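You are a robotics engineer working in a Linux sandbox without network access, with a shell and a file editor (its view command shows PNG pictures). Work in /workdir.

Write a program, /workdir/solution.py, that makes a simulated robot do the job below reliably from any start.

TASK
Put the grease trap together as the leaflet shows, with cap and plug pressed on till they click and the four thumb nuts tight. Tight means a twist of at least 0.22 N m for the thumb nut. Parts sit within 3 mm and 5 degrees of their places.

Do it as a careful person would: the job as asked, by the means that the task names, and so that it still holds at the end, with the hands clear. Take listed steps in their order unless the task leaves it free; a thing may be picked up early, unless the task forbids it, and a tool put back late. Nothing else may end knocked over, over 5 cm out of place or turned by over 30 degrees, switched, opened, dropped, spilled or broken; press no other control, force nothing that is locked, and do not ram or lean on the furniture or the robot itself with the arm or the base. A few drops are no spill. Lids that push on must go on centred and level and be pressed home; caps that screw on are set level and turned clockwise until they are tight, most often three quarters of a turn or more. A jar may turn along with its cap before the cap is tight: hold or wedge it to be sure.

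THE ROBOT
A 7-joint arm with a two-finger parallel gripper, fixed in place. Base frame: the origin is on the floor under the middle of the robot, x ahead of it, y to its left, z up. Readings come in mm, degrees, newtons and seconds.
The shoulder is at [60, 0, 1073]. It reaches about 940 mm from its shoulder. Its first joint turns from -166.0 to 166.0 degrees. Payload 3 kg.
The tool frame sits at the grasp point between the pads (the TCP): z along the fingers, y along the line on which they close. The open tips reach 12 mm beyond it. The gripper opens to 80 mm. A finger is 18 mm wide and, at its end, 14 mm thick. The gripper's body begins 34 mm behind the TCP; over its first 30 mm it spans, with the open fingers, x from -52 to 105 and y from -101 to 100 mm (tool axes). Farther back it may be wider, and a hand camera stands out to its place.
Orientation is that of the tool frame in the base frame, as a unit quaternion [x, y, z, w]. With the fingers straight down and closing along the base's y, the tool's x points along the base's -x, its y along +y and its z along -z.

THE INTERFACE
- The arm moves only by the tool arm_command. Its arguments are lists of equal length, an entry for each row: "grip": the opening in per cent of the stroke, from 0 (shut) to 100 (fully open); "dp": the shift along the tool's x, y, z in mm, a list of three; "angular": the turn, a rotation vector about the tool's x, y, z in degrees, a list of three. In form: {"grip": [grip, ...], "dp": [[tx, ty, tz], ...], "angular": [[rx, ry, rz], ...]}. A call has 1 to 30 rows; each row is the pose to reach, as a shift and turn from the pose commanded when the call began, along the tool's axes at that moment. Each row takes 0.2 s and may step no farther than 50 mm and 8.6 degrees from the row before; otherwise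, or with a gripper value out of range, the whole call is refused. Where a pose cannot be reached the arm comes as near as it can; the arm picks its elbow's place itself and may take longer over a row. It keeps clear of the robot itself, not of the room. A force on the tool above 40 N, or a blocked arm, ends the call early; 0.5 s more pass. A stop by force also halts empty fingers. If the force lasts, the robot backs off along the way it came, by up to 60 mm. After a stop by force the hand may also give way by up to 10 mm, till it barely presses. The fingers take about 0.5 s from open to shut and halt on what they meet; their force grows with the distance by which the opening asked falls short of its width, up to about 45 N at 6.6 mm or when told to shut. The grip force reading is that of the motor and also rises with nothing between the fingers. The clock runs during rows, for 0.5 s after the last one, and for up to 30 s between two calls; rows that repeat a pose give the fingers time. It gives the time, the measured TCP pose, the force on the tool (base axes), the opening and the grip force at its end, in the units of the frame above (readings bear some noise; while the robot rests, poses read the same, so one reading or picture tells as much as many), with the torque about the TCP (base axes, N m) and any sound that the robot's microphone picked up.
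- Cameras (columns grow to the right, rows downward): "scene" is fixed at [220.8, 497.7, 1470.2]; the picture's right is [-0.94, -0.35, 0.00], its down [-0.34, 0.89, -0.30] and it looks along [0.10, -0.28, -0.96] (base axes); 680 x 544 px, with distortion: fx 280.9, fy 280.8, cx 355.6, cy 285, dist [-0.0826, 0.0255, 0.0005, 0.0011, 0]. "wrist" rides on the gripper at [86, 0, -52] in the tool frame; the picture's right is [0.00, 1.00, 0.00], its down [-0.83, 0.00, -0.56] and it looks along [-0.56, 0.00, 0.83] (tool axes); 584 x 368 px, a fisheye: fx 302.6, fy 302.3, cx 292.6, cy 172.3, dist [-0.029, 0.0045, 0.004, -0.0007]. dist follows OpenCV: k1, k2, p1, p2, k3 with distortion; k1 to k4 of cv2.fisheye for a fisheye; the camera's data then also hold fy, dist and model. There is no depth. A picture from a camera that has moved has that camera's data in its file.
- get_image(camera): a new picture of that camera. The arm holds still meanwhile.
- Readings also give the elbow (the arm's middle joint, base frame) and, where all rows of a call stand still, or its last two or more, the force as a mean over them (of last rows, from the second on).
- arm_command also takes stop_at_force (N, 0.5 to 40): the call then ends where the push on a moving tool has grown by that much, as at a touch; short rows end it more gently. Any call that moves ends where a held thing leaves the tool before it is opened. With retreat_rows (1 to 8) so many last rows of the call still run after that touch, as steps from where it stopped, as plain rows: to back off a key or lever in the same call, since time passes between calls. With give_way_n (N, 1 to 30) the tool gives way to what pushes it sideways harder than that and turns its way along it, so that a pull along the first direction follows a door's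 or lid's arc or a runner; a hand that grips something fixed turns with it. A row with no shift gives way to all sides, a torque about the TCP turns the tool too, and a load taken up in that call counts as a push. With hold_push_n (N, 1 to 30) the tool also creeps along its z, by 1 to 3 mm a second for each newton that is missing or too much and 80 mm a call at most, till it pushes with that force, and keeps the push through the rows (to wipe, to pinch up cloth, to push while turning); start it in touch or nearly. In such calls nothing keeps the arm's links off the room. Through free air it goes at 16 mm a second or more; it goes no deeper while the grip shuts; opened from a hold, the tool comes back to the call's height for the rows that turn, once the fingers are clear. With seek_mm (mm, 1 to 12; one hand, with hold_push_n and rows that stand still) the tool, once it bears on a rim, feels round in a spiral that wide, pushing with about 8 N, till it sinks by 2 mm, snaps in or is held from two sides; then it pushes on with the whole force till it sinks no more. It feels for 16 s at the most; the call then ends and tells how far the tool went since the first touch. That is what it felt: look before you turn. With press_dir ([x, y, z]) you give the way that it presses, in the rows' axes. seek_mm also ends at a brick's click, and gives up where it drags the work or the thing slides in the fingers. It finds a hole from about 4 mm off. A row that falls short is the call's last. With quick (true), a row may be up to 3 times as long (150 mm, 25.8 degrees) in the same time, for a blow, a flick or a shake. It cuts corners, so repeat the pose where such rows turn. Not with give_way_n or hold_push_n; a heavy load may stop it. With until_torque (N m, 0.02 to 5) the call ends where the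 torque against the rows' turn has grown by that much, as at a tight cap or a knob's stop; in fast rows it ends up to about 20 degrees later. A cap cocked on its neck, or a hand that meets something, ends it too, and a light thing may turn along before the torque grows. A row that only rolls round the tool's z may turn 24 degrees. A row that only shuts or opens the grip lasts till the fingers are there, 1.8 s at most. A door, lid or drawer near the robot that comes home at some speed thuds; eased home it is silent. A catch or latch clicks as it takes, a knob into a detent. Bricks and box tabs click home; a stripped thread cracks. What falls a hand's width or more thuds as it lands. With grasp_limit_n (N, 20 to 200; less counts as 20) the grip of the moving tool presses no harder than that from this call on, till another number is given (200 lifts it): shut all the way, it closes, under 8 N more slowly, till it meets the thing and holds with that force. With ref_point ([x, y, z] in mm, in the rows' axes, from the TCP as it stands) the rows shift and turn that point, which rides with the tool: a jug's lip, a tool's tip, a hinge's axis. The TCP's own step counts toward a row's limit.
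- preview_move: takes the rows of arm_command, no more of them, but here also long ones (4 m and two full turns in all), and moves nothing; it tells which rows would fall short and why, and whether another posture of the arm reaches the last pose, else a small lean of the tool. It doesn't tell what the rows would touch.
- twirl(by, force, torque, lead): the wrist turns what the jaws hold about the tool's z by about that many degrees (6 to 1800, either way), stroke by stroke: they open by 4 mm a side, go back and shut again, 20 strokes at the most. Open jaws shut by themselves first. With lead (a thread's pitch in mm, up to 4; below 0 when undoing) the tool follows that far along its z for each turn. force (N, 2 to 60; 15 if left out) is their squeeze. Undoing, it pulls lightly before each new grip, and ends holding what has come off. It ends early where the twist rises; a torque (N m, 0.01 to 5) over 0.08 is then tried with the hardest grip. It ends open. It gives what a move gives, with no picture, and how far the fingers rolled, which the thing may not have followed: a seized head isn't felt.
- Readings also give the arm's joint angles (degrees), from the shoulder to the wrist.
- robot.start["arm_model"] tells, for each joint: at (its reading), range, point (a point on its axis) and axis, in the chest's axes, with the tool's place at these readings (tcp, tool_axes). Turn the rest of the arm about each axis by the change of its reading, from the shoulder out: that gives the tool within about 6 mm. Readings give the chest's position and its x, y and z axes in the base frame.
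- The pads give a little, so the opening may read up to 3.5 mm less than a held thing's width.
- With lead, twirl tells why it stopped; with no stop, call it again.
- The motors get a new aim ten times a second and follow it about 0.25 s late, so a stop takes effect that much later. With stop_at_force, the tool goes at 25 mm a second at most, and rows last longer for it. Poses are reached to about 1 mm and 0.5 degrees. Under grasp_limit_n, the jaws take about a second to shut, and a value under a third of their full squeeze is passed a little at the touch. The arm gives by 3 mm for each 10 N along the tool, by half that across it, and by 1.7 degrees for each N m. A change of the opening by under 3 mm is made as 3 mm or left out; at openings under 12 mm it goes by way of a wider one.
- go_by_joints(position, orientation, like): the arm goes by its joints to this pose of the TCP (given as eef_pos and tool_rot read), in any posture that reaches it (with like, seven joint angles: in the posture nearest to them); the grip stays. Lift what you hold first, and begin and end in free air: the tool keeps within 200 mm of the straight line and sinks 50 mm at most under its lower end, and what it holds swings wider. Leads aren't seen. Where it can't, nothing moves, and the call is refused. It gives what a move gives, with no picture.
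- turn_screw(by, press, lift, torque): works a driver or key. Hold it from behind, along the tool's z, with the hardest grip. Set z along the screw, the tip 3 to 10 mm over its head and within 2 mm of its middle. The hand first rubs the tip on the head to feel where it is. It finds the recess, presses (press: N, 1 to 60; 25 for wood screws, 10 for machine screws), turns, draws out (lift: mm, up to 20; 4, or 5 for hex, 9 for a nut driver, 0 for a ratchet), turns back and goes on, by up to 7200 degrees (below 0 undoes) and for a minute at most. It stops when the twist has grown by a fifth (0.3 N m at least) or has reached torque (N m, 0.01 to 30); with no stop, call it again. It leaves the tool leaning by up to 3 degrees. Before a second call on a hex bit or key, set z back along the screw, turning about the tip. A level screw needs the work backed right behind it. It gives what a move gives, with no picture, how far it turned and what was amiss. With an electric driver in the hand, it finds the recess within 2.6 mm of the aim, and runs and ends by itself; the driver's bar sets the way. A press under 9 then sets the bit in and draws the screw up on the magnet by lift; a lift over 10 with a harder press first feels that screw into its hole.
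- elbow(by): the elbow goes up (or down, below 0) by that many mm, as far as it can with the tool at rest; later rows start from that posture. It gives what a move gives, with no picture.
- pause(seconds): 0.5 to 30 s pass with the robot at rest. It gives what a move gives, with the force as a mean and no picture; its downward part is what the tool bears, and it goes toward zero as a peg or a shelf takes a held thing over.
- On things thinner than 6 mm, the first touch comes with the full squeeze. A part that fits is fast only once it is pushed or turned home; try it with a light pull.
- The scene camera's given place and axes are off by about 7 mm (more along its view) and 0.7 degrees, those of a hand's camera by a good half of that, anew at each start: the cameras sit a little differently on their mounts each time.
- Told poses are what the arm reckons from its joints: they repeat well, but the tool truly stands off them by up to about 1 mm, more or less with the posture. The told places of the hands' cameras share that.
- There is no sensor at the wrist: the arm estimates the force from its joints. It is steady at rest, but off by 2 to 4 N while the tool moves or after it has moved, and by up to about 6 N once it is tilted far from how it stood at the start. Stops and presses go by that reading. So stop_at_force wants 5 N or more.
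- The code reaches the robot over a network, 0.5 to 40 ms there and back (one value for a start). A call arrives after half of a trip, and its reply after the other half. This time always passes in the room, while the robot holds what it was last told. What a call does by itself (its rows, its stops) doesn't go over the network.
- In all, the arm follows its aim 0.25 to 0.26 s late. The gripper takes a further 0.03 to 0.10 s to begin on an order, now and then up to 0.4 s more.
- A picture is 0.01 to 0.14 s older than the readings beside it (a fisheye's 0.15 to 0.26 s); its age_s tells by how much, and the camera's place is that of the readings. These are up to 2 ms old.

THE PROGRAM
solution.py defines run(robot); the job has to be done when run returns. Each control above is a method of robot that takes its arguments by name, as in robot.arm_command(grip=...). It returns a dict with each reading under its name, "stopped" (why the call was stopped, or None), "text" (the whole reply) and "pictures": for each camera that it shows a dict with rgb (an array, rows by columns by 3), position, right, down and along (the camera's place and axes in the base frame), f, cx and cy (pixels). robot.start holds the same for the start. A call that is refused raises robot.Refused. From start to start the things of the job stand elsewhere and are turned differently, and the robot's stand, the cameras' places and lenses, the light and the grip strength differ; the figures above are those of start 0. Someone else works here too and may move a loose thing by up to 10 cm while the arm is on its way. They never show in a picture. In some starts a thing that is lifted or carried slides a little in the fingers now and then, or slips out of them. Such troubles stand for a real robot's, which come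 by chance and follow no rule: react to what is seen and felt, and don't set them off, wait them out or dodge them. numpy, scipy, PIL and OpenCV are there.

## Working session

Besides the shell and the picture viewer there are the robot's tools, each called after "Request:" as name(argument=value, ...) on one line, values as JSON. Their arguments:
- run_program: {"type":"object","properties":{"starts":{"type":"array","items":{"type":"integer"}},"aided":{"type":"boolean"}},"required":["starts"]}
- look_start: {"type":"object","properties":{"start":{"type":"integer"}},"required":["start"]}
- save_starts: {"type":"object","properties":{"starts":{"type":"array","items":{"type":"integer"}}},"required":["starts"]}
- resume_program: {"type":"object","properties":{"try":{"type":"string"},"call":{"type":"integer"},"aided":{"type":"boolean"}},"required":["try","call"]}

Start 0 reads:
time_s: 0.0
eef_pos: [64.4, 395.5, 1038.8]
tool_rot: [0.0, 1.0, 0.0, 0.0]
ft_force: [0.0, 0.0, 0.0]
wrist_torque: [0.0, 0.0, 0.0]
opening: 79.9
grasp_force: 0.0
joint angles: [68.7, -26.0, 20.0, 148.7, 10.4, 56.4, 81.0]
elbow: [9.1, -53.9, 1391.1]
chest position: [-0.1, 0.0, 1073.1]
chest axes: [[1.0, 0.0, 0.0], [0.0, 1.0, 0.0], [0.0, 0.0, 1.0]]
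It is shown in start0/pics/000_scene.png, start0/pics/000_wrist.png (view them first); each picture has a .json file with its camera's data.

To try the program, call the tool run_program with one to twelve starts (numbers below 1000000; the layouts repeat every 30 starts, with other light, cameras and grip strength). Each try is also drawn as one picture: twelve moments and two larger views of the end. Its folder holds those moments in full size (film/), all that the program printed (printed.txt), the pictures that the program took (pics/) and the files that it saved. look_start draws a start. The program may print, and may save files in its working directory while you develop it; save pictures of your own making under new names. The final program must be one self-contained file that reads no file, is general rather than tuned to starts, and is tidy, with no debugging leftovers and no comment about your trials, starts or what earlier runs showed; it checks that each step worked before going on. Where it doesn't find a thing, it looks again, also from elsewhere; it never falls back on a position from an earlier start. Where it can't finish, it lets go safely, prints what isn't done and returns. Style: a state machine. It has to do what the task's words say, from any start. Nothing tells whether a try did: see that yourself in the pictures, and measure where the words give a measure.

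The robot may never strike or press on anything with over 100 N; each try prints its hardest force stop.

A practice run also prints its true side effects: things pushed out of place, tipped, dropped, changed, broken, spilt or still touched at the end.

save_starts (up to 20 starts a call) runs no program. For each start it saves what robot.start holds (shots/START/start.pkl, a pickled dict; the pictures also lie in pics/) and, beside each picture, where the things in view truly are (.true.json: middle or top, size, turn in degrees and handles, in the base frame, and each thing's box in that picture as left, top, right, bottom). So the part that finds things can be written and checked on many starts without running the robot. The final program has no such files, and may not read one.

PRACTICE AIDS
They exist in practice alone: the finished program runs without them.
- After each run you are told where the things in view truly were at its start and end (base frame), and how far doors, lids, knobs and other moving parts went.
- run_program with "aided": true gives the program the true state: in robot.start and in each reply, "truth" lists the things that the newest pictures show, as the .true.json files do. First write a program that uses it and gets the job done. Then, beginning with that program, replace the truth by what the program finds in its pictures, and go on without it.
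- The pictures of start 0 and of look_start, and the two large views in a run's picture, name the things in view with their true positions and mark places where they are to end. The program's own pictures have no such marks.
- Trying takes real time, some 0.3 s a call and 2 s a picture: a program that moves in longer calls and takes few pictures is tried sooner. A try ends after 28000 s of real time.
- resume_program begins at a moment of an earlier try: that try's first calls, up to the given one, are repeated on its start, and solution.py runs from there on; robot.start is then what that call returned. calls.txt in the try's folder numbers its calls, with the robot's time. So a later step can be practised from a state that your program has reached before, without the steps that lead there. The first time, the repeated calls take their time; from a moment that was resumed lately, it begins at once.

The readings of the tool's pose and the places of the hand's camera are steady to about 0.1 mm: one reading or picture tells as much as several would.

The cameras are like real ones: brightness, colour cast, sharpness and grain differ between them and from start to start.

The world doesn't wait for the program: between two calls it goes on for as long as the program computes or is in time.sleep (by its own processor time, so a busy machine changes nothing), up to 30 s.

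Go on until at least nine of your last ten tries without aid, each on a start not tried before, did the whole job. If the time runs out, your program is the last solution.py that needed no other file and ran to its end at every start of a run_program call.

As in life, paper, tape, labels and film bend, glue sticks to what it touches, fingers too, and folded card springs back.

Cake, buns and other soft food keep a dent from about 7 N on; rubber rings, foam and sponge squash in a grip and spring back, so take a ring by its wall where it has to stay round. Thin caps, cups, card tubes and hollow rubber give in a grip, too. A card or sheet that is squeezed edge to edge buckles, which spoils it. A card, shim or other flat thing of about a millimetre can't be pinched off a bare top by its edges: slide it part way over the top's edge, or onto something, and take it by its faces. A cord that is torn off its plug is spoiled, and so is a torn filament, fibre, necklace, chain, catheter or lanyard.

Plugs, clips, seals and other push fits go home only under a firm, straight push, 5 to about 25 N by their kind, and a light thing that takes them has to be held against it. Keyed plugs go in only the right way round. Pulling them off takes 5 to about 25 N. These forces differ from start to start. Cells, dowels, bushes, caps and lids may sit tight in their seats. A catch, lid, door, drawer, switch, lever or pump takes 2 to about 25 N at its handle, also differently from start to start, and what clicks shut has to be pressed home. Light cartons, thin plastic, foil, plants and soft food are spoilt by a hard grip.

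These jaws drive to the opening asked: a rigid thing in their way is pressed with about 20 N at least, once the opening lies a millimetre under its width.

```bash
cd /workdir; ls -laR . | head -50; cat start0/pics/*.json; nproc; free -g; python3 -c "import cv2, numpy, scipy; print(cv2.__version__, numpy.__version__, scipy.__version__)"; pip list 2>/dev/null
```

```text
.:
total 16
drwxr-xr-x  4 agent agent 4096 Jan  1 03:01 .
drwxr-xr-x 22 root  root  4096 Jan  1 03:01 ..
drwxr-xr-x  2 agent agent 4096 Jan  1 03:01 pics
drwxr-xr-x  3 agent agent 4096 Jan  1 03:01 start0

./pics:
total 8
drwxr-xr-x 2 agent agent 4096 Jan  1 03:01 .
drwxr-xr-x 4 agent agent 4096 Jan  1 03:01 ..

./start0:
total 12
drwxr-xr-x 3 agent agent 4096 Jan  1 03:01 .
drwxr-xr-x 4 agent agent 4096 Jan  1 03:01 ..
drwxr-xr-x 2 agent agent 4096 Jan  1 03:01 pics

./start0/pics:
total 880
drwxr-xr-x 2 agent agent   4096 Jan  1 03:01 .
drwxr-xr-x 3 agent agent   4096 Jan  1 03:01 ..
-rw-r--r-- 1 agent agent    272 Jan  1  1970 000_scene.json
-rw-r--r-- 1 agent agent 535366 Jan  1  1970 000_scene.png
-rw-r--r-- 1 agent agent    268 Jan  1  1970 000_wrist.json
-rw-r--r-- 1 agent agent 347097 Jan  1  1970 000_wrist.png
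{"position": [220.8, 497.7, 1470.2], "right": [-0.9365, -0.3508, 0.0], "down": [-0.335, 0.8944, -0.2964], "along": [0.104, -0.2775, -0.9551], "f": 280.9, "cx": 355.6, "cy": 285.0, "fy": 280.8, "dist": [-0.0826, 0.0255, 0.0005, 0.0011, 0], "model": "radial", "age_s": 0.12}{"position": [-21.8, 394.3, 1090.0], "right": [0.0001, 1.0, 0.0008], "down": [0.8271, -0.0005, 0.5621], "along": [0.5621, 0.0006, -0.8271], "f": 302.6, "cx": 292.6, "cy": 172.3, "fy": 302.3, "dist": [-0.029, 0.0045, 0.004, -0.0007], "model": "fisheye", "age_s": 0.231}2
               total        used        free      shared  buff/cache   available
Mem:               3           0           3           0           0           3
Swap:              0           0           0
4.12.0 2.3.5 1.16.1
```

View /workdir/start0/pics/000_scene.png

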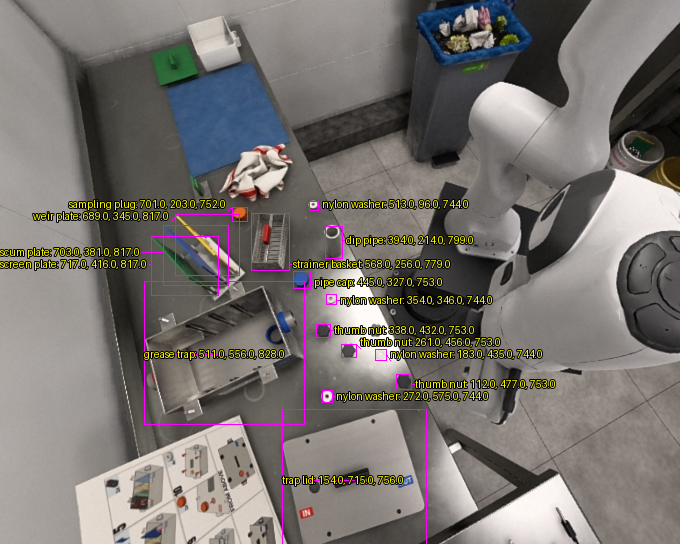

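View /workdir/start0/pics/000_wrist.png

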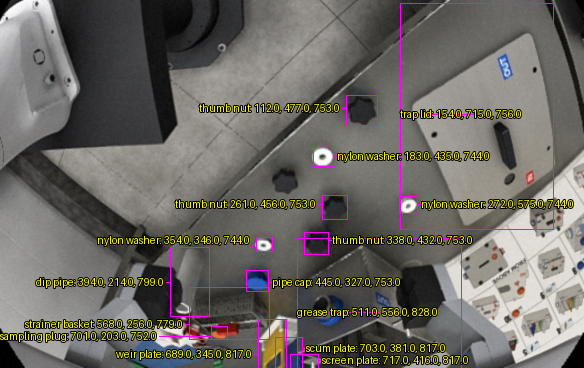

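Request:
save_starts(starts=[0,1,2,3,4,5,6,7,8,9,10,11,12,13,14,15,16,17,18,19])

```text
shots/0: start.pkl, pics/000_scene.true.json, pics/000_wrist.true.json
shots/1: start.pkl, pics/000_scene.true.json, pics/000_wrist.true.json
shots/2: start.pkl, pics/000_scene.true.json, pics/000_wrist.true.json
shots/3: start.pkl, pics/000_scene.true.json, pics/000_wrist.true.json
shots/4: start.pkl, pics/000_scene.true.json, pics/000_wrist.true.json
shots/5: start.pkl, pics/000_scene.true.json, pics/000_wrist.true.json
shots/6: start.pkl, pics/000_scene.true.json, pics/000_wrist.true.json
shots/7: start.pkl, pics/000_scene.true.json, pics/000_wrist.true.json
shots/8: start.pkl, pics/000_scene.true.json, pics/000_wrist.true.json
shots/9: start.pkl, pics/000_scene.true.json, pics/000_wrist.true.json
shots/10: start.pkl, pics/000_scene.true.json, pics/000_wrist.true.json
shots/11: start.pkl, pics/000_scene.true.json, pics/000_wrist.true.json
shots/12: start.pkl, pics/000_scene.true.json, pics/000_wrist.true.json
shots/13: start.pkl, pics/000_scene.true.json, pics/000_wrist.true.json
shots/14: start.pkl, pics/000_scene.true.json, pics/000_wrist.true.json
shots/15: start.pkl, pics/000_scene.true.json, pics/000_wrist.true.json
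shots/16: start.pkl, pics/000_scene.true.json, pics/000_wrist.true.json
shots/17: start.pkl, pics/000_scene.true.json, pics/000_wrist.true.json
shots/18: start.pkl, pics/000_scene.true.json, pics/000_wrist.true.json
shots/19: start.pkl, pics/000_scene.true.json, pics/000_wrist.true.json
```

Request:
look_start(start=1)

```text
time_s: 0.0
eef_pos: [324.5, 360.8, 1108.6]
tool_rot: [-0.001, 1.0, 0.0, 0.0]
ft_force: [0.0, 0.0, 0.0]
wrist_torque: [0.0, 0.0, 0.0]
opening: 79.9
grasp_force: 0.0
joint angles: [53.0, -19.0, 0.7, 133.3, 0.2, 65.6, 53.5]
elbow: [43.9, -19.0, 1398.9]
chest position: [0.0, -0.0, 1073.2]
chest axes: [[1.0, 0.0, 0.0], [0.0, 1.0, 0.0], [0.0, 0.0, 1.0]]
pictures: runs/002_start1/pics/000_scene.png, runs/002_start1/pics/000_wrist.png
```

```bash
cd /workdir; ls -R shots/0 runs; python3 -c "
import json
for c in ['scene','wrist']:
    d=json.load(open(f'shots/0/pics/000_{c}.true.json'))
    if isinstance(d,list):
        for x in d: print(x)
    else: print(d)
import pickle
s=pickle.load(open('shots/0/start.pkl','rb'))
for k,v in s.items():
    if k!='pictures': print(k,':',v)
print({k:(v if k!='rgb' else v.shape) for k,v in s['pictures']['wrist'].items()})
"
```

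```text
runs:
002_start1

runs/002_start1:
pics

runs/002_start1/pics:
000_scene.json
000_scene.png
000_wrist.json
000_wrist.png

shots/0:
pics
start.pkl

shots/0/pics:
000_scene.json
000_scene.png
000_scene.true.json
000_wrist.json
000_wrist.png
000_wrist.true.json
{'time_s': 0.0, 'things': [{'name': 'grease trap', 'centre': [511.0, 556.0, 828.0], 'size': [328.0, 222.0, 176.0], 'yaw': -133.0, 'tilt': 0, 'foot_top_z': [740.0, 916.0], 'box': [144, 281, 304, 424]}, {'name': 'screen plate', 'centre': [717.0, 416.0, 817.0], 'size': [154.0, 4.0, 139.0], 'yaw': -22.0, 'tilt': 0, 'foot_top_z': [748.0, 887.0], 'box': [151, 236, 218, 295]}, {'name': 'weir plate', 'centre': [689.0, 345.0, 817.0], 'size': [154.0, 4.0, 139.0], 'yaw': -22.0, 'tilt': 0, 'foot_top_z': [748.0, 887.0], 'box': [175, 214, 239, 275]}, {'name': 'scum plate', 'centre': [703.0, 381.0, 817.0], 'size': [154.0, 4.0, 139.0], 'yaw': -22.0, 'tilt': 0, 'foot_top_z': [748.0, 887.0], 'box': [163, 225, 228, 285]}, {'name': 'strainer basket', 'centre': [568.0, 256.0, 779.0], 'size': [73.0, 148.0, 78.0], 'yaw': -161.0, 'tilt': 0, 'foot_top_z': [740.0, 818.0], 'box': [251, 213, 289, 270]}, {'name': 'dip pipe', 'centre': [394.0, 214.0, 799.0], 'size': [36.0, 36.0, 118.0], 'yaw': -39.0, 'tilt': 0, 'foot_top_z': [740.0, 858.0], 'box': [325, 226, 342, 258]}, {'name': 'trap lid', 'centre': [154.0, 715.0, 756.0], 'size': [274.0, 220.0, 33.0], 'yaw': -143.0, 'tilt': 0, 'foot_top_z': [740.0, 773.0], 'box': [282, 409, 426, 548]}, {'name': 'nylon washer', 'centre': [272.0, 575.0, 744.0], 'size': [26.0, 25.0, 9.0], 'yaw': 125.0, 'tilt': 0, 'foot_top_z': [740.0, 749.0], 'box': [322, 390, 332, 402]}, {'name': 'nylon washer', 'centre': [354.0, 346.0, 744.0], 'size': [26.0, 25.0, 9.0], 'yaw': 147.0, 'tilt': 0, 'foot_top_z': [740.0, 749.0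], 'box': [326, 294, 336, 304]}, {'name': 'nylon washer', 'centre': [183.0, 435.0, 744.0], 'size': [26.0, 25.0, 9.0], 'yaw': 64.0, 'tilt': 0, 'foot_top_z': [740.0, 749.0], 'box': [375, 349, 386, 360]}, {'name': 'nylon washer', 'centre': [513.0, 96.0, 744.0], 'size': [26.0, 25.0, 9.0], 'yaw': -177.0, 'tilt': 0, 'foot_top_z': [740.0, 749.0], 'box': [309, 201, 318, 210]}, {'name': 'pipe cap', 'centre': [445.0, 327.0, 753.0], 'size': [40.0, 40.0, 26.0], 'yaw': 159.0, 'tilt': 0, 'foot_top_z': [740.0, 766.0], 'box': [293, 271, 310, 288]}, {'name': 'sampling plug', 'centre': [701.0, 203.0, 752.0], 'size': [38.0, 38.0, 24.0], 'yaw': 93.0, 'tilt': 0, 'foot_top_z': [740.0, 764.0], 'box': [232, 207, 247, 221]}, {'name': 'thumb nut', 'centre': [112.0, 477.0, 753.0], 'size': [36.0, 36.0, 26.0], 'yaw': 78.0, 'tilt': 0, 'foot_top_z': [740.0, 766.0], 'box': [396, 374, 411, 389]}, {'name': 'thumb nut', 'centre': [261.0, 456.0, 753.0], 'size': [36.0, 36.0, 26.0], 'yaw': 142.0, 'tilt': 0, 'foot_top_z': [740.0, 766.0], 'box': [341, 344, 356, 357]}, {'name': 'thumb nut', 'centre': [338.0, 432.0, 753.0], 'size': [36.0, 36.0, 26.0], 'yaw': -30.0, 'tilt': 0, 'foot_top_z': [740.0, 766.0], 'box': [316, 324, 330, 337]}]}
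{'time_s': 0.0, 'things': [{'name': 'grease trap', 'centre': [511.0, 556.0, 828.0], 'size': [328.0, 222.0, 176.0], 'yaw': -133.0, 'tilt': 0, 'foot_top_z': [740.0, 916.0], 'box': [297, 238, 461, 388]}, {'name': 'screen plate', 'centre': [717.0, 416.0, 817.0], 'size': [154.0, 4.0, 139.0], 'yaw': -22.0, 'tilt': 0, 'foot_top_z': [748.0, 887.0], 'box': [290, 354, 318, 392]}, {'name': 'weir plate', 'centre': [689.0, 345.0, 817.0], 'size': [154.0, 4.0, 139.0], 'yaw': -22.0, 'tilt': 0, 'foot_top_z': [748.0, 887.0], 'box': [258, 319, 286, 389]}, {'name': 'scum plate', 'centre': [703.0, 381.0, 817.0], 'size': [154.0, 4.0, 139.0], 'yaw': -22.0, 'tilt': 0, 'foot_top_z': [748.0, 887.0], 'box': [275, 337, 302, 390]}, {'name': 'strainer basket', 'centre': [568.0, 256.0, 779.0], 'size': [73.0, 148.0, 78.0], 'yaw': -161.0, 'tilt': 0, 'foot_top_z': [740.0, 818.0], 'box': [189, 287, 269, 339]}, {'name': 'dip pipe', 'centre': [394.0, 214.0, 799.0], 'size': [36.0, 36.0, 118.0], 'yaw': -39.0, 'tilt': 0, 'foot_top_z': [740.0, 858.0], 'box': [170, 247, 209, 316]}, {'name': 'trap lid', 'centre': [154.0, 715.0, 756.0], 'size': [274.0, 220.0, 33.0], 'yaw': -143.0, 'tilt': 0, 'foot_top_z': [740.0, 773.0], 'box': [400, 3, 553, 229]}, {'name': 'nylon washer', 'centre': [272.0, 575.0, 744.0], 'size': [26.0, 25.0, 9.0], 'yaw': 125.0, 'tilt': 0, 'foot_top_z': [740.0, 749.0], 'box': [399, 196, 417, 213]}, {'name': 'nylon washer', 'centre': [354.0, 346.0, 744.0], 'size': [26.0, 25.0, 9.0], 'yaw': 147.0, 'tilt': 0, 'foot_top_z': [740.0, 749.0], 'box': [256, 237, 272, 251]}, {'name': 'nylon washer', 'centre': [183.0, 435.0, 744.0], 'size': [26.0, 25.0, 9.0], 'yaw': 64.0, 'tilt': 0, 'foot_top_z': [740.0, 749.0], 'box': [313, 145, 333, 166]}, {'name': 'nylon washer', 'centre': [513.0, 96.0, 744.0], 'size': [26.0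, 25.0, 9.0], 'yaw': -177.0, 'tilt': 0, 'foot_top_z': [740.0, 749.0]}, {'name': 'pipe cap', 'centre': [445.0, 327.0, 753.0], 'size': [40.0, 40.0, 26.0], 'yaw': 159.0, 'tilt': 0, 'foot_top_z': [740.0, 766.0], 'box': [246, 270, 268, 291]}, {'name': 'sampling plug', 'centre': [701.0, 203.0, 752.0], 'size': [38.0, 38.0, 24.0], 'yaw': 93.0, 'tilt': 0, 'foot_top_z': [740.0, 764.0], 'box': [211, 326, 227, 339]}, {'name': 'thumb nut', 'centre': [112.0, 477.0, 753.0], 'size': [36.0, 36.0, 26.0], 'yaw': 78.0, 'tilt': 0, 'foot_top_z': [740.0, 766.0], 'box': [346, 95, 377, 125]}, {'name': 'thumb nut', 'centre': [261.0, 456.0, 753.0], 'size': [36.0, 36.0, 26.0], 'yaw': 142.0, 'tilt': 0, 'foot_top_z': [740.0, 766.0], 'box': [322, 195, 347, 219]}, {'name': 'thumb nut', 'centre': [338.0, 432.0, 753.0], 'size': [36.0, 36.0, 26.0], 'yaw': -30.0, 'tilt': 0, 'foot_top_z': [740.0, 766.0], 'box': [304, 232, 328, 254]}]}
stopped : None
text : time_s: 0.0
eef_pos: [64.4, 395.5, 1038.8]
tool_rot: [0.0, 1.0, 0.0, 0.0]
ft_force: [0.0, 0.0, 0.0]
wrist_torque: [0.0, 0.0, 0.0]
opening: 79.9
grasp_force: 0.0
joint angles: [68.7, -26.0, 20.0, 148.7, 10.4, 56.4, 81.0]
elbow: [9.1, -53.9, 1391.1]
chest position: [-0.1, 0.0, 1073.1]
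chest axes: [[1.0, 0.0, 0.0], [0.0, 1.0, 0.0], [0.0, 0.0, 1.0]]
time_s : 0.0
eef_pos : [64.4, 395.5, 1038.8]
tool_rot : [0.0, 1.0, 0.0, 0.0]
ft_force : [0.0, 0.0, 0.0]
wrist_torque : [0.0, 0.0, 0.0]
opening : 79.9
grasp_force : 0.0
joint angles : [68.7, -26.0, 20.0, 148.7, 10.4, 56.4, 81.0]
elbow : [9.1, -53.9, 1391.1]
chest position : [-0.1, 0.0, 1073.1]
chest axes : [[1.0, 0.0, 0.0], [0.0, 1.0, 0.0], [0.0, 0.0, 1.0]]
arm_model : {'at': [68.71, -26.02, 20.02, 148.73, 10.42, 56.35, 81.02], 'range': [[-164.0, 164.0], [-99.0, 99.0], [-164.0, 164.0], [6.0, 174.0], [-164.0, 164.0], [-33.0, 179.0], [-209.0, 119.0]], 'point': [[60.0, 0.0, 0.0], [60.0, 0.0, 0.0], [9.7, -129.2, 284.0], [8.6, -54.0, 318.0], [50.7, 308.5, 172.7], [50.7, 308.5, 172.7], [64.4, 395.4, 65.7]], 'axis': [[0.0, 0.0, 1.0], [-0.9318, 0.363, 0.0], [-0.1593, -0.4088, 0.8986], [-0.9872, 0.0544, -0.1502], [0.1296, 0.8223, -0.5541], [-0.9878, 0.1559, 0.0003], [-0.0003, 0.0, -1.0]], 'slides': [False, False, False, False, False, False, False], 'tcp': [64.4, 395.4, -34.3], 'tool_axes': [[-1.0, -0.0002, 0.0003], [-0.0002, 1.0, 0.0], [-0.0003, 0.0, -1.0]]}
{'position': array([ -21.8,  394.3, 1090. ]), 'right': array([1.e-04, 1.e+00, 8.e-04]), 'down': array([ 8.271e-01, -5.000e-04,  5.621e-01]), 'along': array([ 5.621e-01,  6.000e-04, -8.271e-01]), 'f': 302.6, 'cx': 292.6, 'cy': 172.3, 'fy': 302.3, 'dist': array([-0.029 ,  0.0045,  0.004 , -0.0007]), 'model': 'fisheye', 'age_s': 0.231, 'rgb': (368, 584, 3)}
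```

View /workdir/runs/002_start1/pics/000_scene.png

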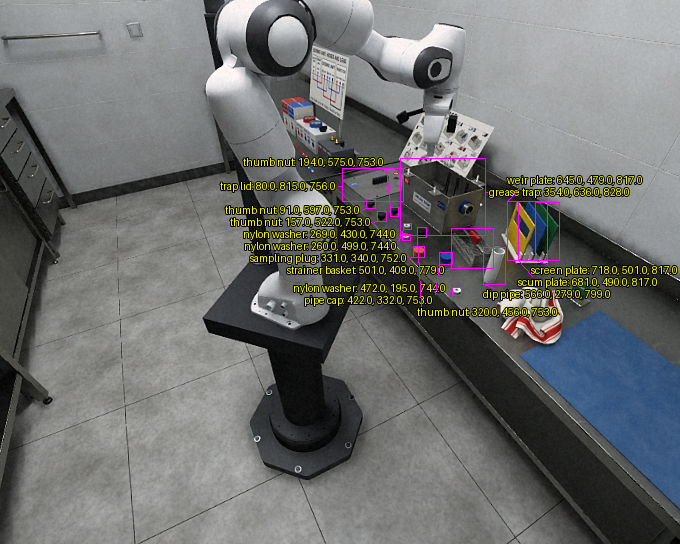

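View /workdir/runs/002_start1/pics/000_wrist.png

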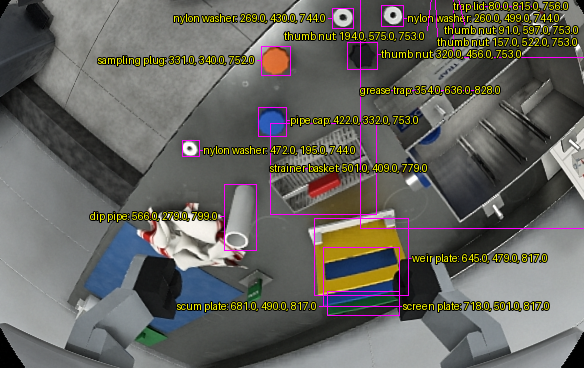

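```bash
cd /workdir; mkdir -p tmp; python3 -c "
import cv2, numpy as np, json, pickle
for g in range(0,20,6):
    ims=[]
    for i in range(g,min(g+6,20)):
        im=cv2.imread(f'shots/{i}/pics/000_scene.png'); im=cv2.resize(im,(680,544)); cv2.putText(im,str(i),(10,30),0,1,(0,255,255),2); ims.append(im)
    while len(ims)<6: ims.append(np.zeros_like(ims[0]))
    cv2.imwrite(f'tmp/m{g}.png',np.vstack([np.hstack(ims[:3]),np.hstack(ims[3:])]))
for i in range(20):
    s=pickle.load(open(f'shots/{i}/start.pkl','rb'))
    p=s['pictures']['scene'];w=s['pictures']['wrist']
    print(i,s['eef_pos'],s['tool_rot'],s['chest position'],p['position'],p['f'],p['rgb'].shape,p['model'],w['f'],w['rgb'].shape,w['model'],np.round(w['position']-s['eef_pos'],1),w['along'])
for i in range(20):
    d={}
    for c in ['scene','wrist']:
        for t in json.load(open(f'shots/{i}/pics/000_{c}.true.json'))['things']:
            d[(t['name'],tuple(t['centre']))]=t
    print(i)
    for k in sorted(d): 
        if k[0] in ('grease trap','trap lid','weir plate','scum plate','screen plate','strainer basket','dip pipe'): print('    ',k,d[k]['size'],d[k]['yaw'],d[k]['foot_top_z'])
    from collections import Counter
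    print('   ',Counter(k[0] for k in d))
" > tmp/o.txt; head -70 tmp/o.txt
```

```text
0 [64.4, 395.5, 1038.8] [0.0, 1.0, 0.0, 0.0] [-0.1, 0.0, 1073.1] [ 220.8  497.7 1470.2] 280.9 (544, 680, 3) radial 302.6 (368, 584, 3) fisheye [-86.2  -1.2  51.2] [ 5.621e-01  6.000e-04 -8.271e-01]
1 [324.5, 360.8, 1108.6] [-0.001, 1.0, 0.0, 0.0] [0.0, -0.0, 1073.2] [ 398.3 -644.2 1472.5] 359.0 (544, 680, 3) radial 302.6 (368, 584, 3) fisheye [-86.2   1.1  51. ] [ 0.5621  0.0015 -0.8271]
2 [205.4, 464.8, 1119.0] [0.002, 1.0, -0.001, -0.001] [0.0, 0.1, 1072.8] [ 397.9 -494.5 1472.3] 310.4 (544, 680, 3) radial 302.6 (368, 584, 3) fisheye [-86.8  -0.6  51.3] [ 0.5618 -0.0018 -0.8272]
3 [407.8, 44.6, 1109.1] [0.0, 1.0, 0.0, 0.0] [-0.2, 0.1, 1072.8] [ 220.1  499.9 1310.9] 257.2 (544, 680, 3) radial 302.6 (368, 584, 3) fisheye [-87.5  -1.1  50.5] [ 0.5621 -0.001  -0.8271]
4 [101.3, 428.9, 1139.1] [0.001, 1.0, 0.0, -0.001] [-0.0, -0.1, 1073.0] [  50.5  648.2 1471.1] 322.0 (544, 680, 3) radial 302.6 (368, 584, 3) fisheye [-85.9  -1.1  51. ] [ 0.5611 -0.002  -0.8278]
5 [71.8, 499.3, 1085.5] [0.0, 1.0, 0.0, 0.0] [-0.0, -0.1, 1072.8] [ 397.8  499.2 1471.1] 257.2 (544, 680, 3) radial 302.6 (368, 584, 3) fisheye [-85.8   1.   51.3] [ 0.5621 -0.0022 -0.8271]
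6 [348.5, 354.8, 1060.9] [0.0, 1.0, 0.0, -0.001] [-0.2, -0.1, 1073.0] [ 219.5 -644.  1473.5] 341.2 (544, 680, 3) radial 302.6 (368, 584, 3) fisheye [-86.1   1.3  51.4] [ 0.5613 -0.002  -0.8276]
7 [351.6, 149.1, 1062.8] [0.0, 1.0, 0.0, 0.0] [0.1, -0.1, 1073.0] [ 220.9  498.2 1470.1] 259.3 (544, 680, 3) radial 302.6 (368, 584, 3) fisheye [-86.6  -0.9  51.3] [ 0.5633  0.0017 -0.8263]
8 [51.2, 445.3, 1076.1] [0.0, 1.0, 0.0, 0.0] [0.0, -0.1, 1072.8] [ 398.4  498.5 1470.2] 325.2 (544, 680, 3) radial 302.6 (368, 584, 3) fisheye [-87.2  -0.5  51.3] [ 5.613e-01 -1.000e-04 -8.276e-01]
9 [345.2, 440.7, 1071.7] [0.0, 1.0, 0.0, 0.0] [-0.0, -0.1, 1072.9] [ 398.7 -643.9 1473.8] 339.9 (544, 680, 3) radial 302.6 (368, 584, 3) fisheye [-86.6  -0.9  51. ] [ 0.5627  0.0016 -0.8267]
10 [355.2, 330.7, 1051.3] [0.0, 1.0, 0.0, 0.0] [0.1, -0.0, 1073.0] [ 400.5  499.2 1470.9] 334.3 (544, 680, 3) radial 302.6 (368, 584, 3) fisheye [-85.6  -1.   50.8] [ 5.631e-01 -2.000e-04 -8.263e-01]
11 [408.7, 173.8, 1085.3] [0.0, 1.0, 0.0, 0.0] [-0.1, -0.2, 1072.8] [ 400.2  497.8 1471.2] 265.9 (544, 680, 3) radial 302.6 (368, 584, 3) fisheye [-84.2   0.7  49.4] [ 5.624e-01  3.000e-04 -8.269e-01]
12 [124.6, 396.7, 1119.4] [0.0, 1.0, 0.0, 0.0] [0.1, 0.0, 1072.9] [ 398.7  646.7 1470.6] 321.7 (544, 680, 3) radial 302.6 (368, 584, 3) fisheye [-87.2  -1.   50.9] [ 5.628e-01 -1.000e-04 -8.266e-01]
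13 [402.3, 11.5, 1054.1] [0.0, 1.0, 0.0, 0.0] [0.0, 0.0, 1073.1] [ 400.9 -642.5 1315.9] 350.6 (544, 680, 3) radial 302.6 (368, 584, 3) fisheye [-85.8   0.8  50.7] [ 5.619e-01  5.000e-04 -8.273e-01]
14 [414.2, 252.7, 1064.1] [-0.002, 1.0, 0.0, 0.0] [0.1, -0.1, 1073.0] [ 400.9  499.  1471. ] 257.2 (544, 680, 3) radial 302.6 (368, 584, 3) fisheye [-87.6  -1.3  50.8] [ 0.5625  0.0038 -0.8268]
15 [402.1, 82.8, 1099.9] [0.0, 1.0, 0.0, 0.0] [0.1, -0.0, 1072.9] [ 220.9  497.3 1470.3] 257.2 (544, 680, 3) radial 302.6 (368, 584, 3) fisheye [-85.3   1.1  48.2] [ 0.5622 -0.0026 -0.8271]
16 [380.5, 406.9, 1043.5] [0.0, 1.0, 0.0, 0.0] [-0.1, -0.2, 1073.1] [ 220.7 -492.9 1475. ] 361.9 (544, 680, 3) radial 302.6 (368, 584, 3) fisheye [-87.5   0.   51. ] [ 5.631e-01 -8.000e-04 -8.263e-01]
17 [308.3, 375.0, 1113.5] [0.0, 1.0, 0.0, 0.0] [0.1, 0.1, 1073.0] [ 399.2  498.9 1471. ] 338.7 (544, 680, 3) radial 302.6 (368, 584, 3) fisheye [-85.9   1.3  51. ] [ 0.5622  0.0009 -0.8271]
18 [282.3, 455.4, 1070.4] [0.001, 1.0, -0.001, 0.0] [-0.1, -0.1, 1073.1] [ 218.5 -494.5 1473.1] 316.7 (544, 680, 3) radial 302.6 (368, 584, 3) fisheye [-84.9   0.5  51.2] [ 0.5618 -0.003  -0.8273]
19 [427.4, 306.9, 1091.3] [0.0, 1.0, 0.0, 0.0] [-0.2, 0.0, 1073.0] [ 400.   648.5 1471. ] 257.2 (544, 680, 3) radial 302.6 (368, 584, 3) fisheye [-85.5  -0.4  51.5] [ 5.616e-01  1.000e-04 -8.274e-01]
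0
     ('dip pipe', (394.0, 214.0, 799.0)) [36.0, 36.0, 118.0] -39.0 [740.0, 858.0]
     ('grease trap', (511.0, 556.0, 828.0)) [328.0, 222.0, 176.0] -133.0 [740.0, 916.0]
     ('screen plate', (717.0, 416.0, 817.0)) [154.0, 4.0, 139.0] -22.0 [748.0, 887.0]
     ('scum plate', (703.0, 381.0, 817.0)) [154.0, 4.0, 139.0] -22.0 [748.0, 887.0]
     ('strainer basket', (568.0, 256.0, 779.0)) [73.0, 148.0, 78.0] -161.0 [740.0, 818.0]
     ('trap lid', (154.0, 715.0, 756.0)) [274.0, 220.0, 33.0] -143.0 [740.0, 773.0]
     ('weir plate', (689.0, 345.0, 817.0)) [154.0, 4.0, 139.0] -22.0 [748.0, 887.0]
    Counter({'nylon washer': 4, 'thumb nut': 3, 'grease trap': 1, 'screen plate': 1, 'weir plate': 1, 'scum plate': 1, 'strainer basket': 1, 'dip pipe': 1, 'trap lid': 1, 'pipe cap': 1, 'sampling plug': 1})
1
     ('dip pipe', (566.0, 279.0, 799.0)) [36.0, 36.0, 118.0] 105.0 [740.0, 858.0]
     ('grease trap', (354.0, 636.0, 828.0)) [328.0, 222.0, 176.0] -45.0 [740.0, 916.0]
     ('screen plate', (718.0, 501.0, 817.0)) [154.0, 4.0, 139.0] -73.0 [748.0, 887.0]
     ('scum plate', (681.0, 490.0, 817.0)) [154.0, 4.0, 139.0] -73.0 [748.0, 887.0]
     ('strainer basket', (501.0, 409.0, 779.0)) [73.0, 148.0, 78.0] 32.0 [740.0, 818.0]
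     ('trap lid', (80.0, 815.0, 756.0)) [274.0, 220.0, 33.0] -133.0 [740.0, 773.0]
     ('weir plate', (645.0, 479.0, 817.0)) [154.0, 4.0, 139.0] -73.0 [748.0, 887.0]
    Counter({'thumb nut': 4, 'nylon washer': 3, 'grease trap': 1, 'screen plate': 1, 'weir plate': 1, 'scum plate': 1, 'strainer basket': 1, 'dip pipe': 1, 'trap lid': 1, 'pipe cap': 1, 'sampling plug': 1})
2
     ('dip pipe', (383.0, 376.0, 799.0)) [36.0, 36.0, 118.0] -51.0 [740.0, 858.0]
     ('grease trap', (424.0, 636.0, 828.0)) [328.0, 222.0, 176.0] -45.0 [740.0, 916.0]
     ('screen plate', (721.0, 481.0, 817.0)) [154.0, 4.0, 139.0] -68.0 [748.0, 887.0]
     ('scum plate', (686.0, 467.0, 817.0)) [154.0, 4.0, 139.0] -68.0 [748.0, 887.0]
     ('strainer basket', (570.0, 350.0, 779.0)) [73.0, 148.0, 78.0] 53.0 [740.0, 818.0]
     ('trap lid', (184.0, 848.0, 756.0)) [274.0, 220.0, 33.0] -137.0 [740.0, 773.0]
     ('weir plate', (651.0, 452.0, 817.0)) [154.0, 4.0, 139.0] -68.0 [748.0, 887.0]
    Counter({'nylon washer': 4, 'thumb nut': 3, 'grease trap': 1, 'screen plate': 1, 'weir plate': 1, 'scum plate': 1, 'strainer basket': 1, 'dip pipe': 1, 'trap lid': 1, 'pipe cap': 1, 'sampling plug': 1})
3
     ('dip pipe', (636.0, 36.0, 799.0)) [36.0, 36.0, 118.0] -96.0 [740.0, 858.0]
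     ('grease trap', (546.0, 510.0, 828.0)) [328.0, 222.0, 176.0] -136.0 [740.0, 916.0]
     ('screen plate', (752.0, 322.0, 817.0)) [154.0, 4.0, 139.0] -48.0 [748.0, 887.0]
     ('scum plate', (724.0, 296.0, 817.0)) [154.0, 4.0, 139.0] -48.0 [748.0, 887.0]
     ('strainer basket', (594.0, 249.0, 779.0)) [73.0, 148.0, 78.0] 48.0 [740.0, 818.0]
     ('trap lid', (197.0, 735.0, 756.0)) [274.0, 220.0, 33.0] -126.0 [740.0, 773.0]
     ('weir plate', (696.0, 271.0, 817.0)) [154.0, 4.0, 139.0] -48.0 [748.0, 887.0]
    Counter({'nylon washer': 4, 'thumb nut': 3, 'grease trap': 1, 'screen plate': 1, 'weir plate': 1, 'scum plate': 1, 'strainer basket': 1, 'dip pipe': 1, 'trap lid': 1, 'pipe cap': 1, 'sampling plug': 1})
4
     ('dip pipe', (637.0, 275.0, 799.0)) [36.0, 36.0, 118.0] -125.0 [740.0, 858.0]
     ('grease trap', (352.0, 644.0, 828.0)) [328.0, 222.0, 176.0] -45.0 [740.0, 916.0]
     ('screen plate', (681.0, 507.0, 817.0)) [154.0, 4.0, 139.0] -16.0 [748.0, 887.0]
     ('scum plate', (670.0, 470.0, 817.0)) [154.0, 4.0, 139.0] -16.0 [748.0, 887.0]
     ('strainer basket', (495.0, 370.0, 779.0)) [73.0, 148.0, 78.0] 148.0 [740.0, 818.0]
     ('trap lid', (19.0, 797.0, 756.0)) [274.0, 220.0, 33.0] -37.0 [740.0, 773.0]
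     ('weir plate', (660.0, 434.0, 817.0)) [154.0, 4.0, 139.0] -16.0 [748.0, 887.0]
    Counter({'nylon washer': 4, 'thumb nut': 3, 'grease trap': 1, 'screen plate': 1, 'weir plate': 1, 'scum plate': 1, 'strainer basket': 1, 'dip pipe': 1, 'trap lid': 1, 'pipe cap': 1, 'sampling plug': 1})
5
     ('dip pipe', (589.0, 123.0, 799.0)) [36.0, 36.0, 118.0] -57.0 [740.0, 858.0]
     ('grease trap', (504.0, 494.0, 828.0)) [328.0, 222.0, 176.0] -46.0 [740.0, 916.0]
     ('screen plate', (827.0, 379.0, 817.0)) [154.0, 4.0, 139.0] -27.0 [748.0, 887.0]
     ('scum plate', (810.0, 345.0, 817.0)) [154.0, 4.0, 139.0] -27.0 [748.0, 887.0]
```

Request:
save_starts(starts=[20,21,22,23,24,25,26,27,28,29])

```text
shots/20: start.pkl, pics/000_scene.true.json, pics/000_wrist.true.json
shots/21: start.pkl, pics/000_scene.true.json, pics/000_wrist.true.json
shots/22: start.pkl, pics/000_scene.true.json, pics/000_wrist.true.json
shots/23: start.pkl, pics/000_scene.true.json, pics/000_wrist.true.json
shots/24: start.pkl, pics/000_scene.true.json, pics/000_wrist.true.json
shots/25: start.pkl, pics/000_scene.true.json, pics/000_wrist.true.json
shots/26: start.pkl, pics/000_scene.true.json, pics/000_wrist.true.json
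shots/27: start.pkl, pics/000_scene.true.json, pics/000_wrist.true.json
shots/28: start.pkl, pics/000_scene.true.json, pics/000_wrist.true.json
shots/29: start.pkl, pics/000_scene.true.json, pics/000_wrist.true.json
```

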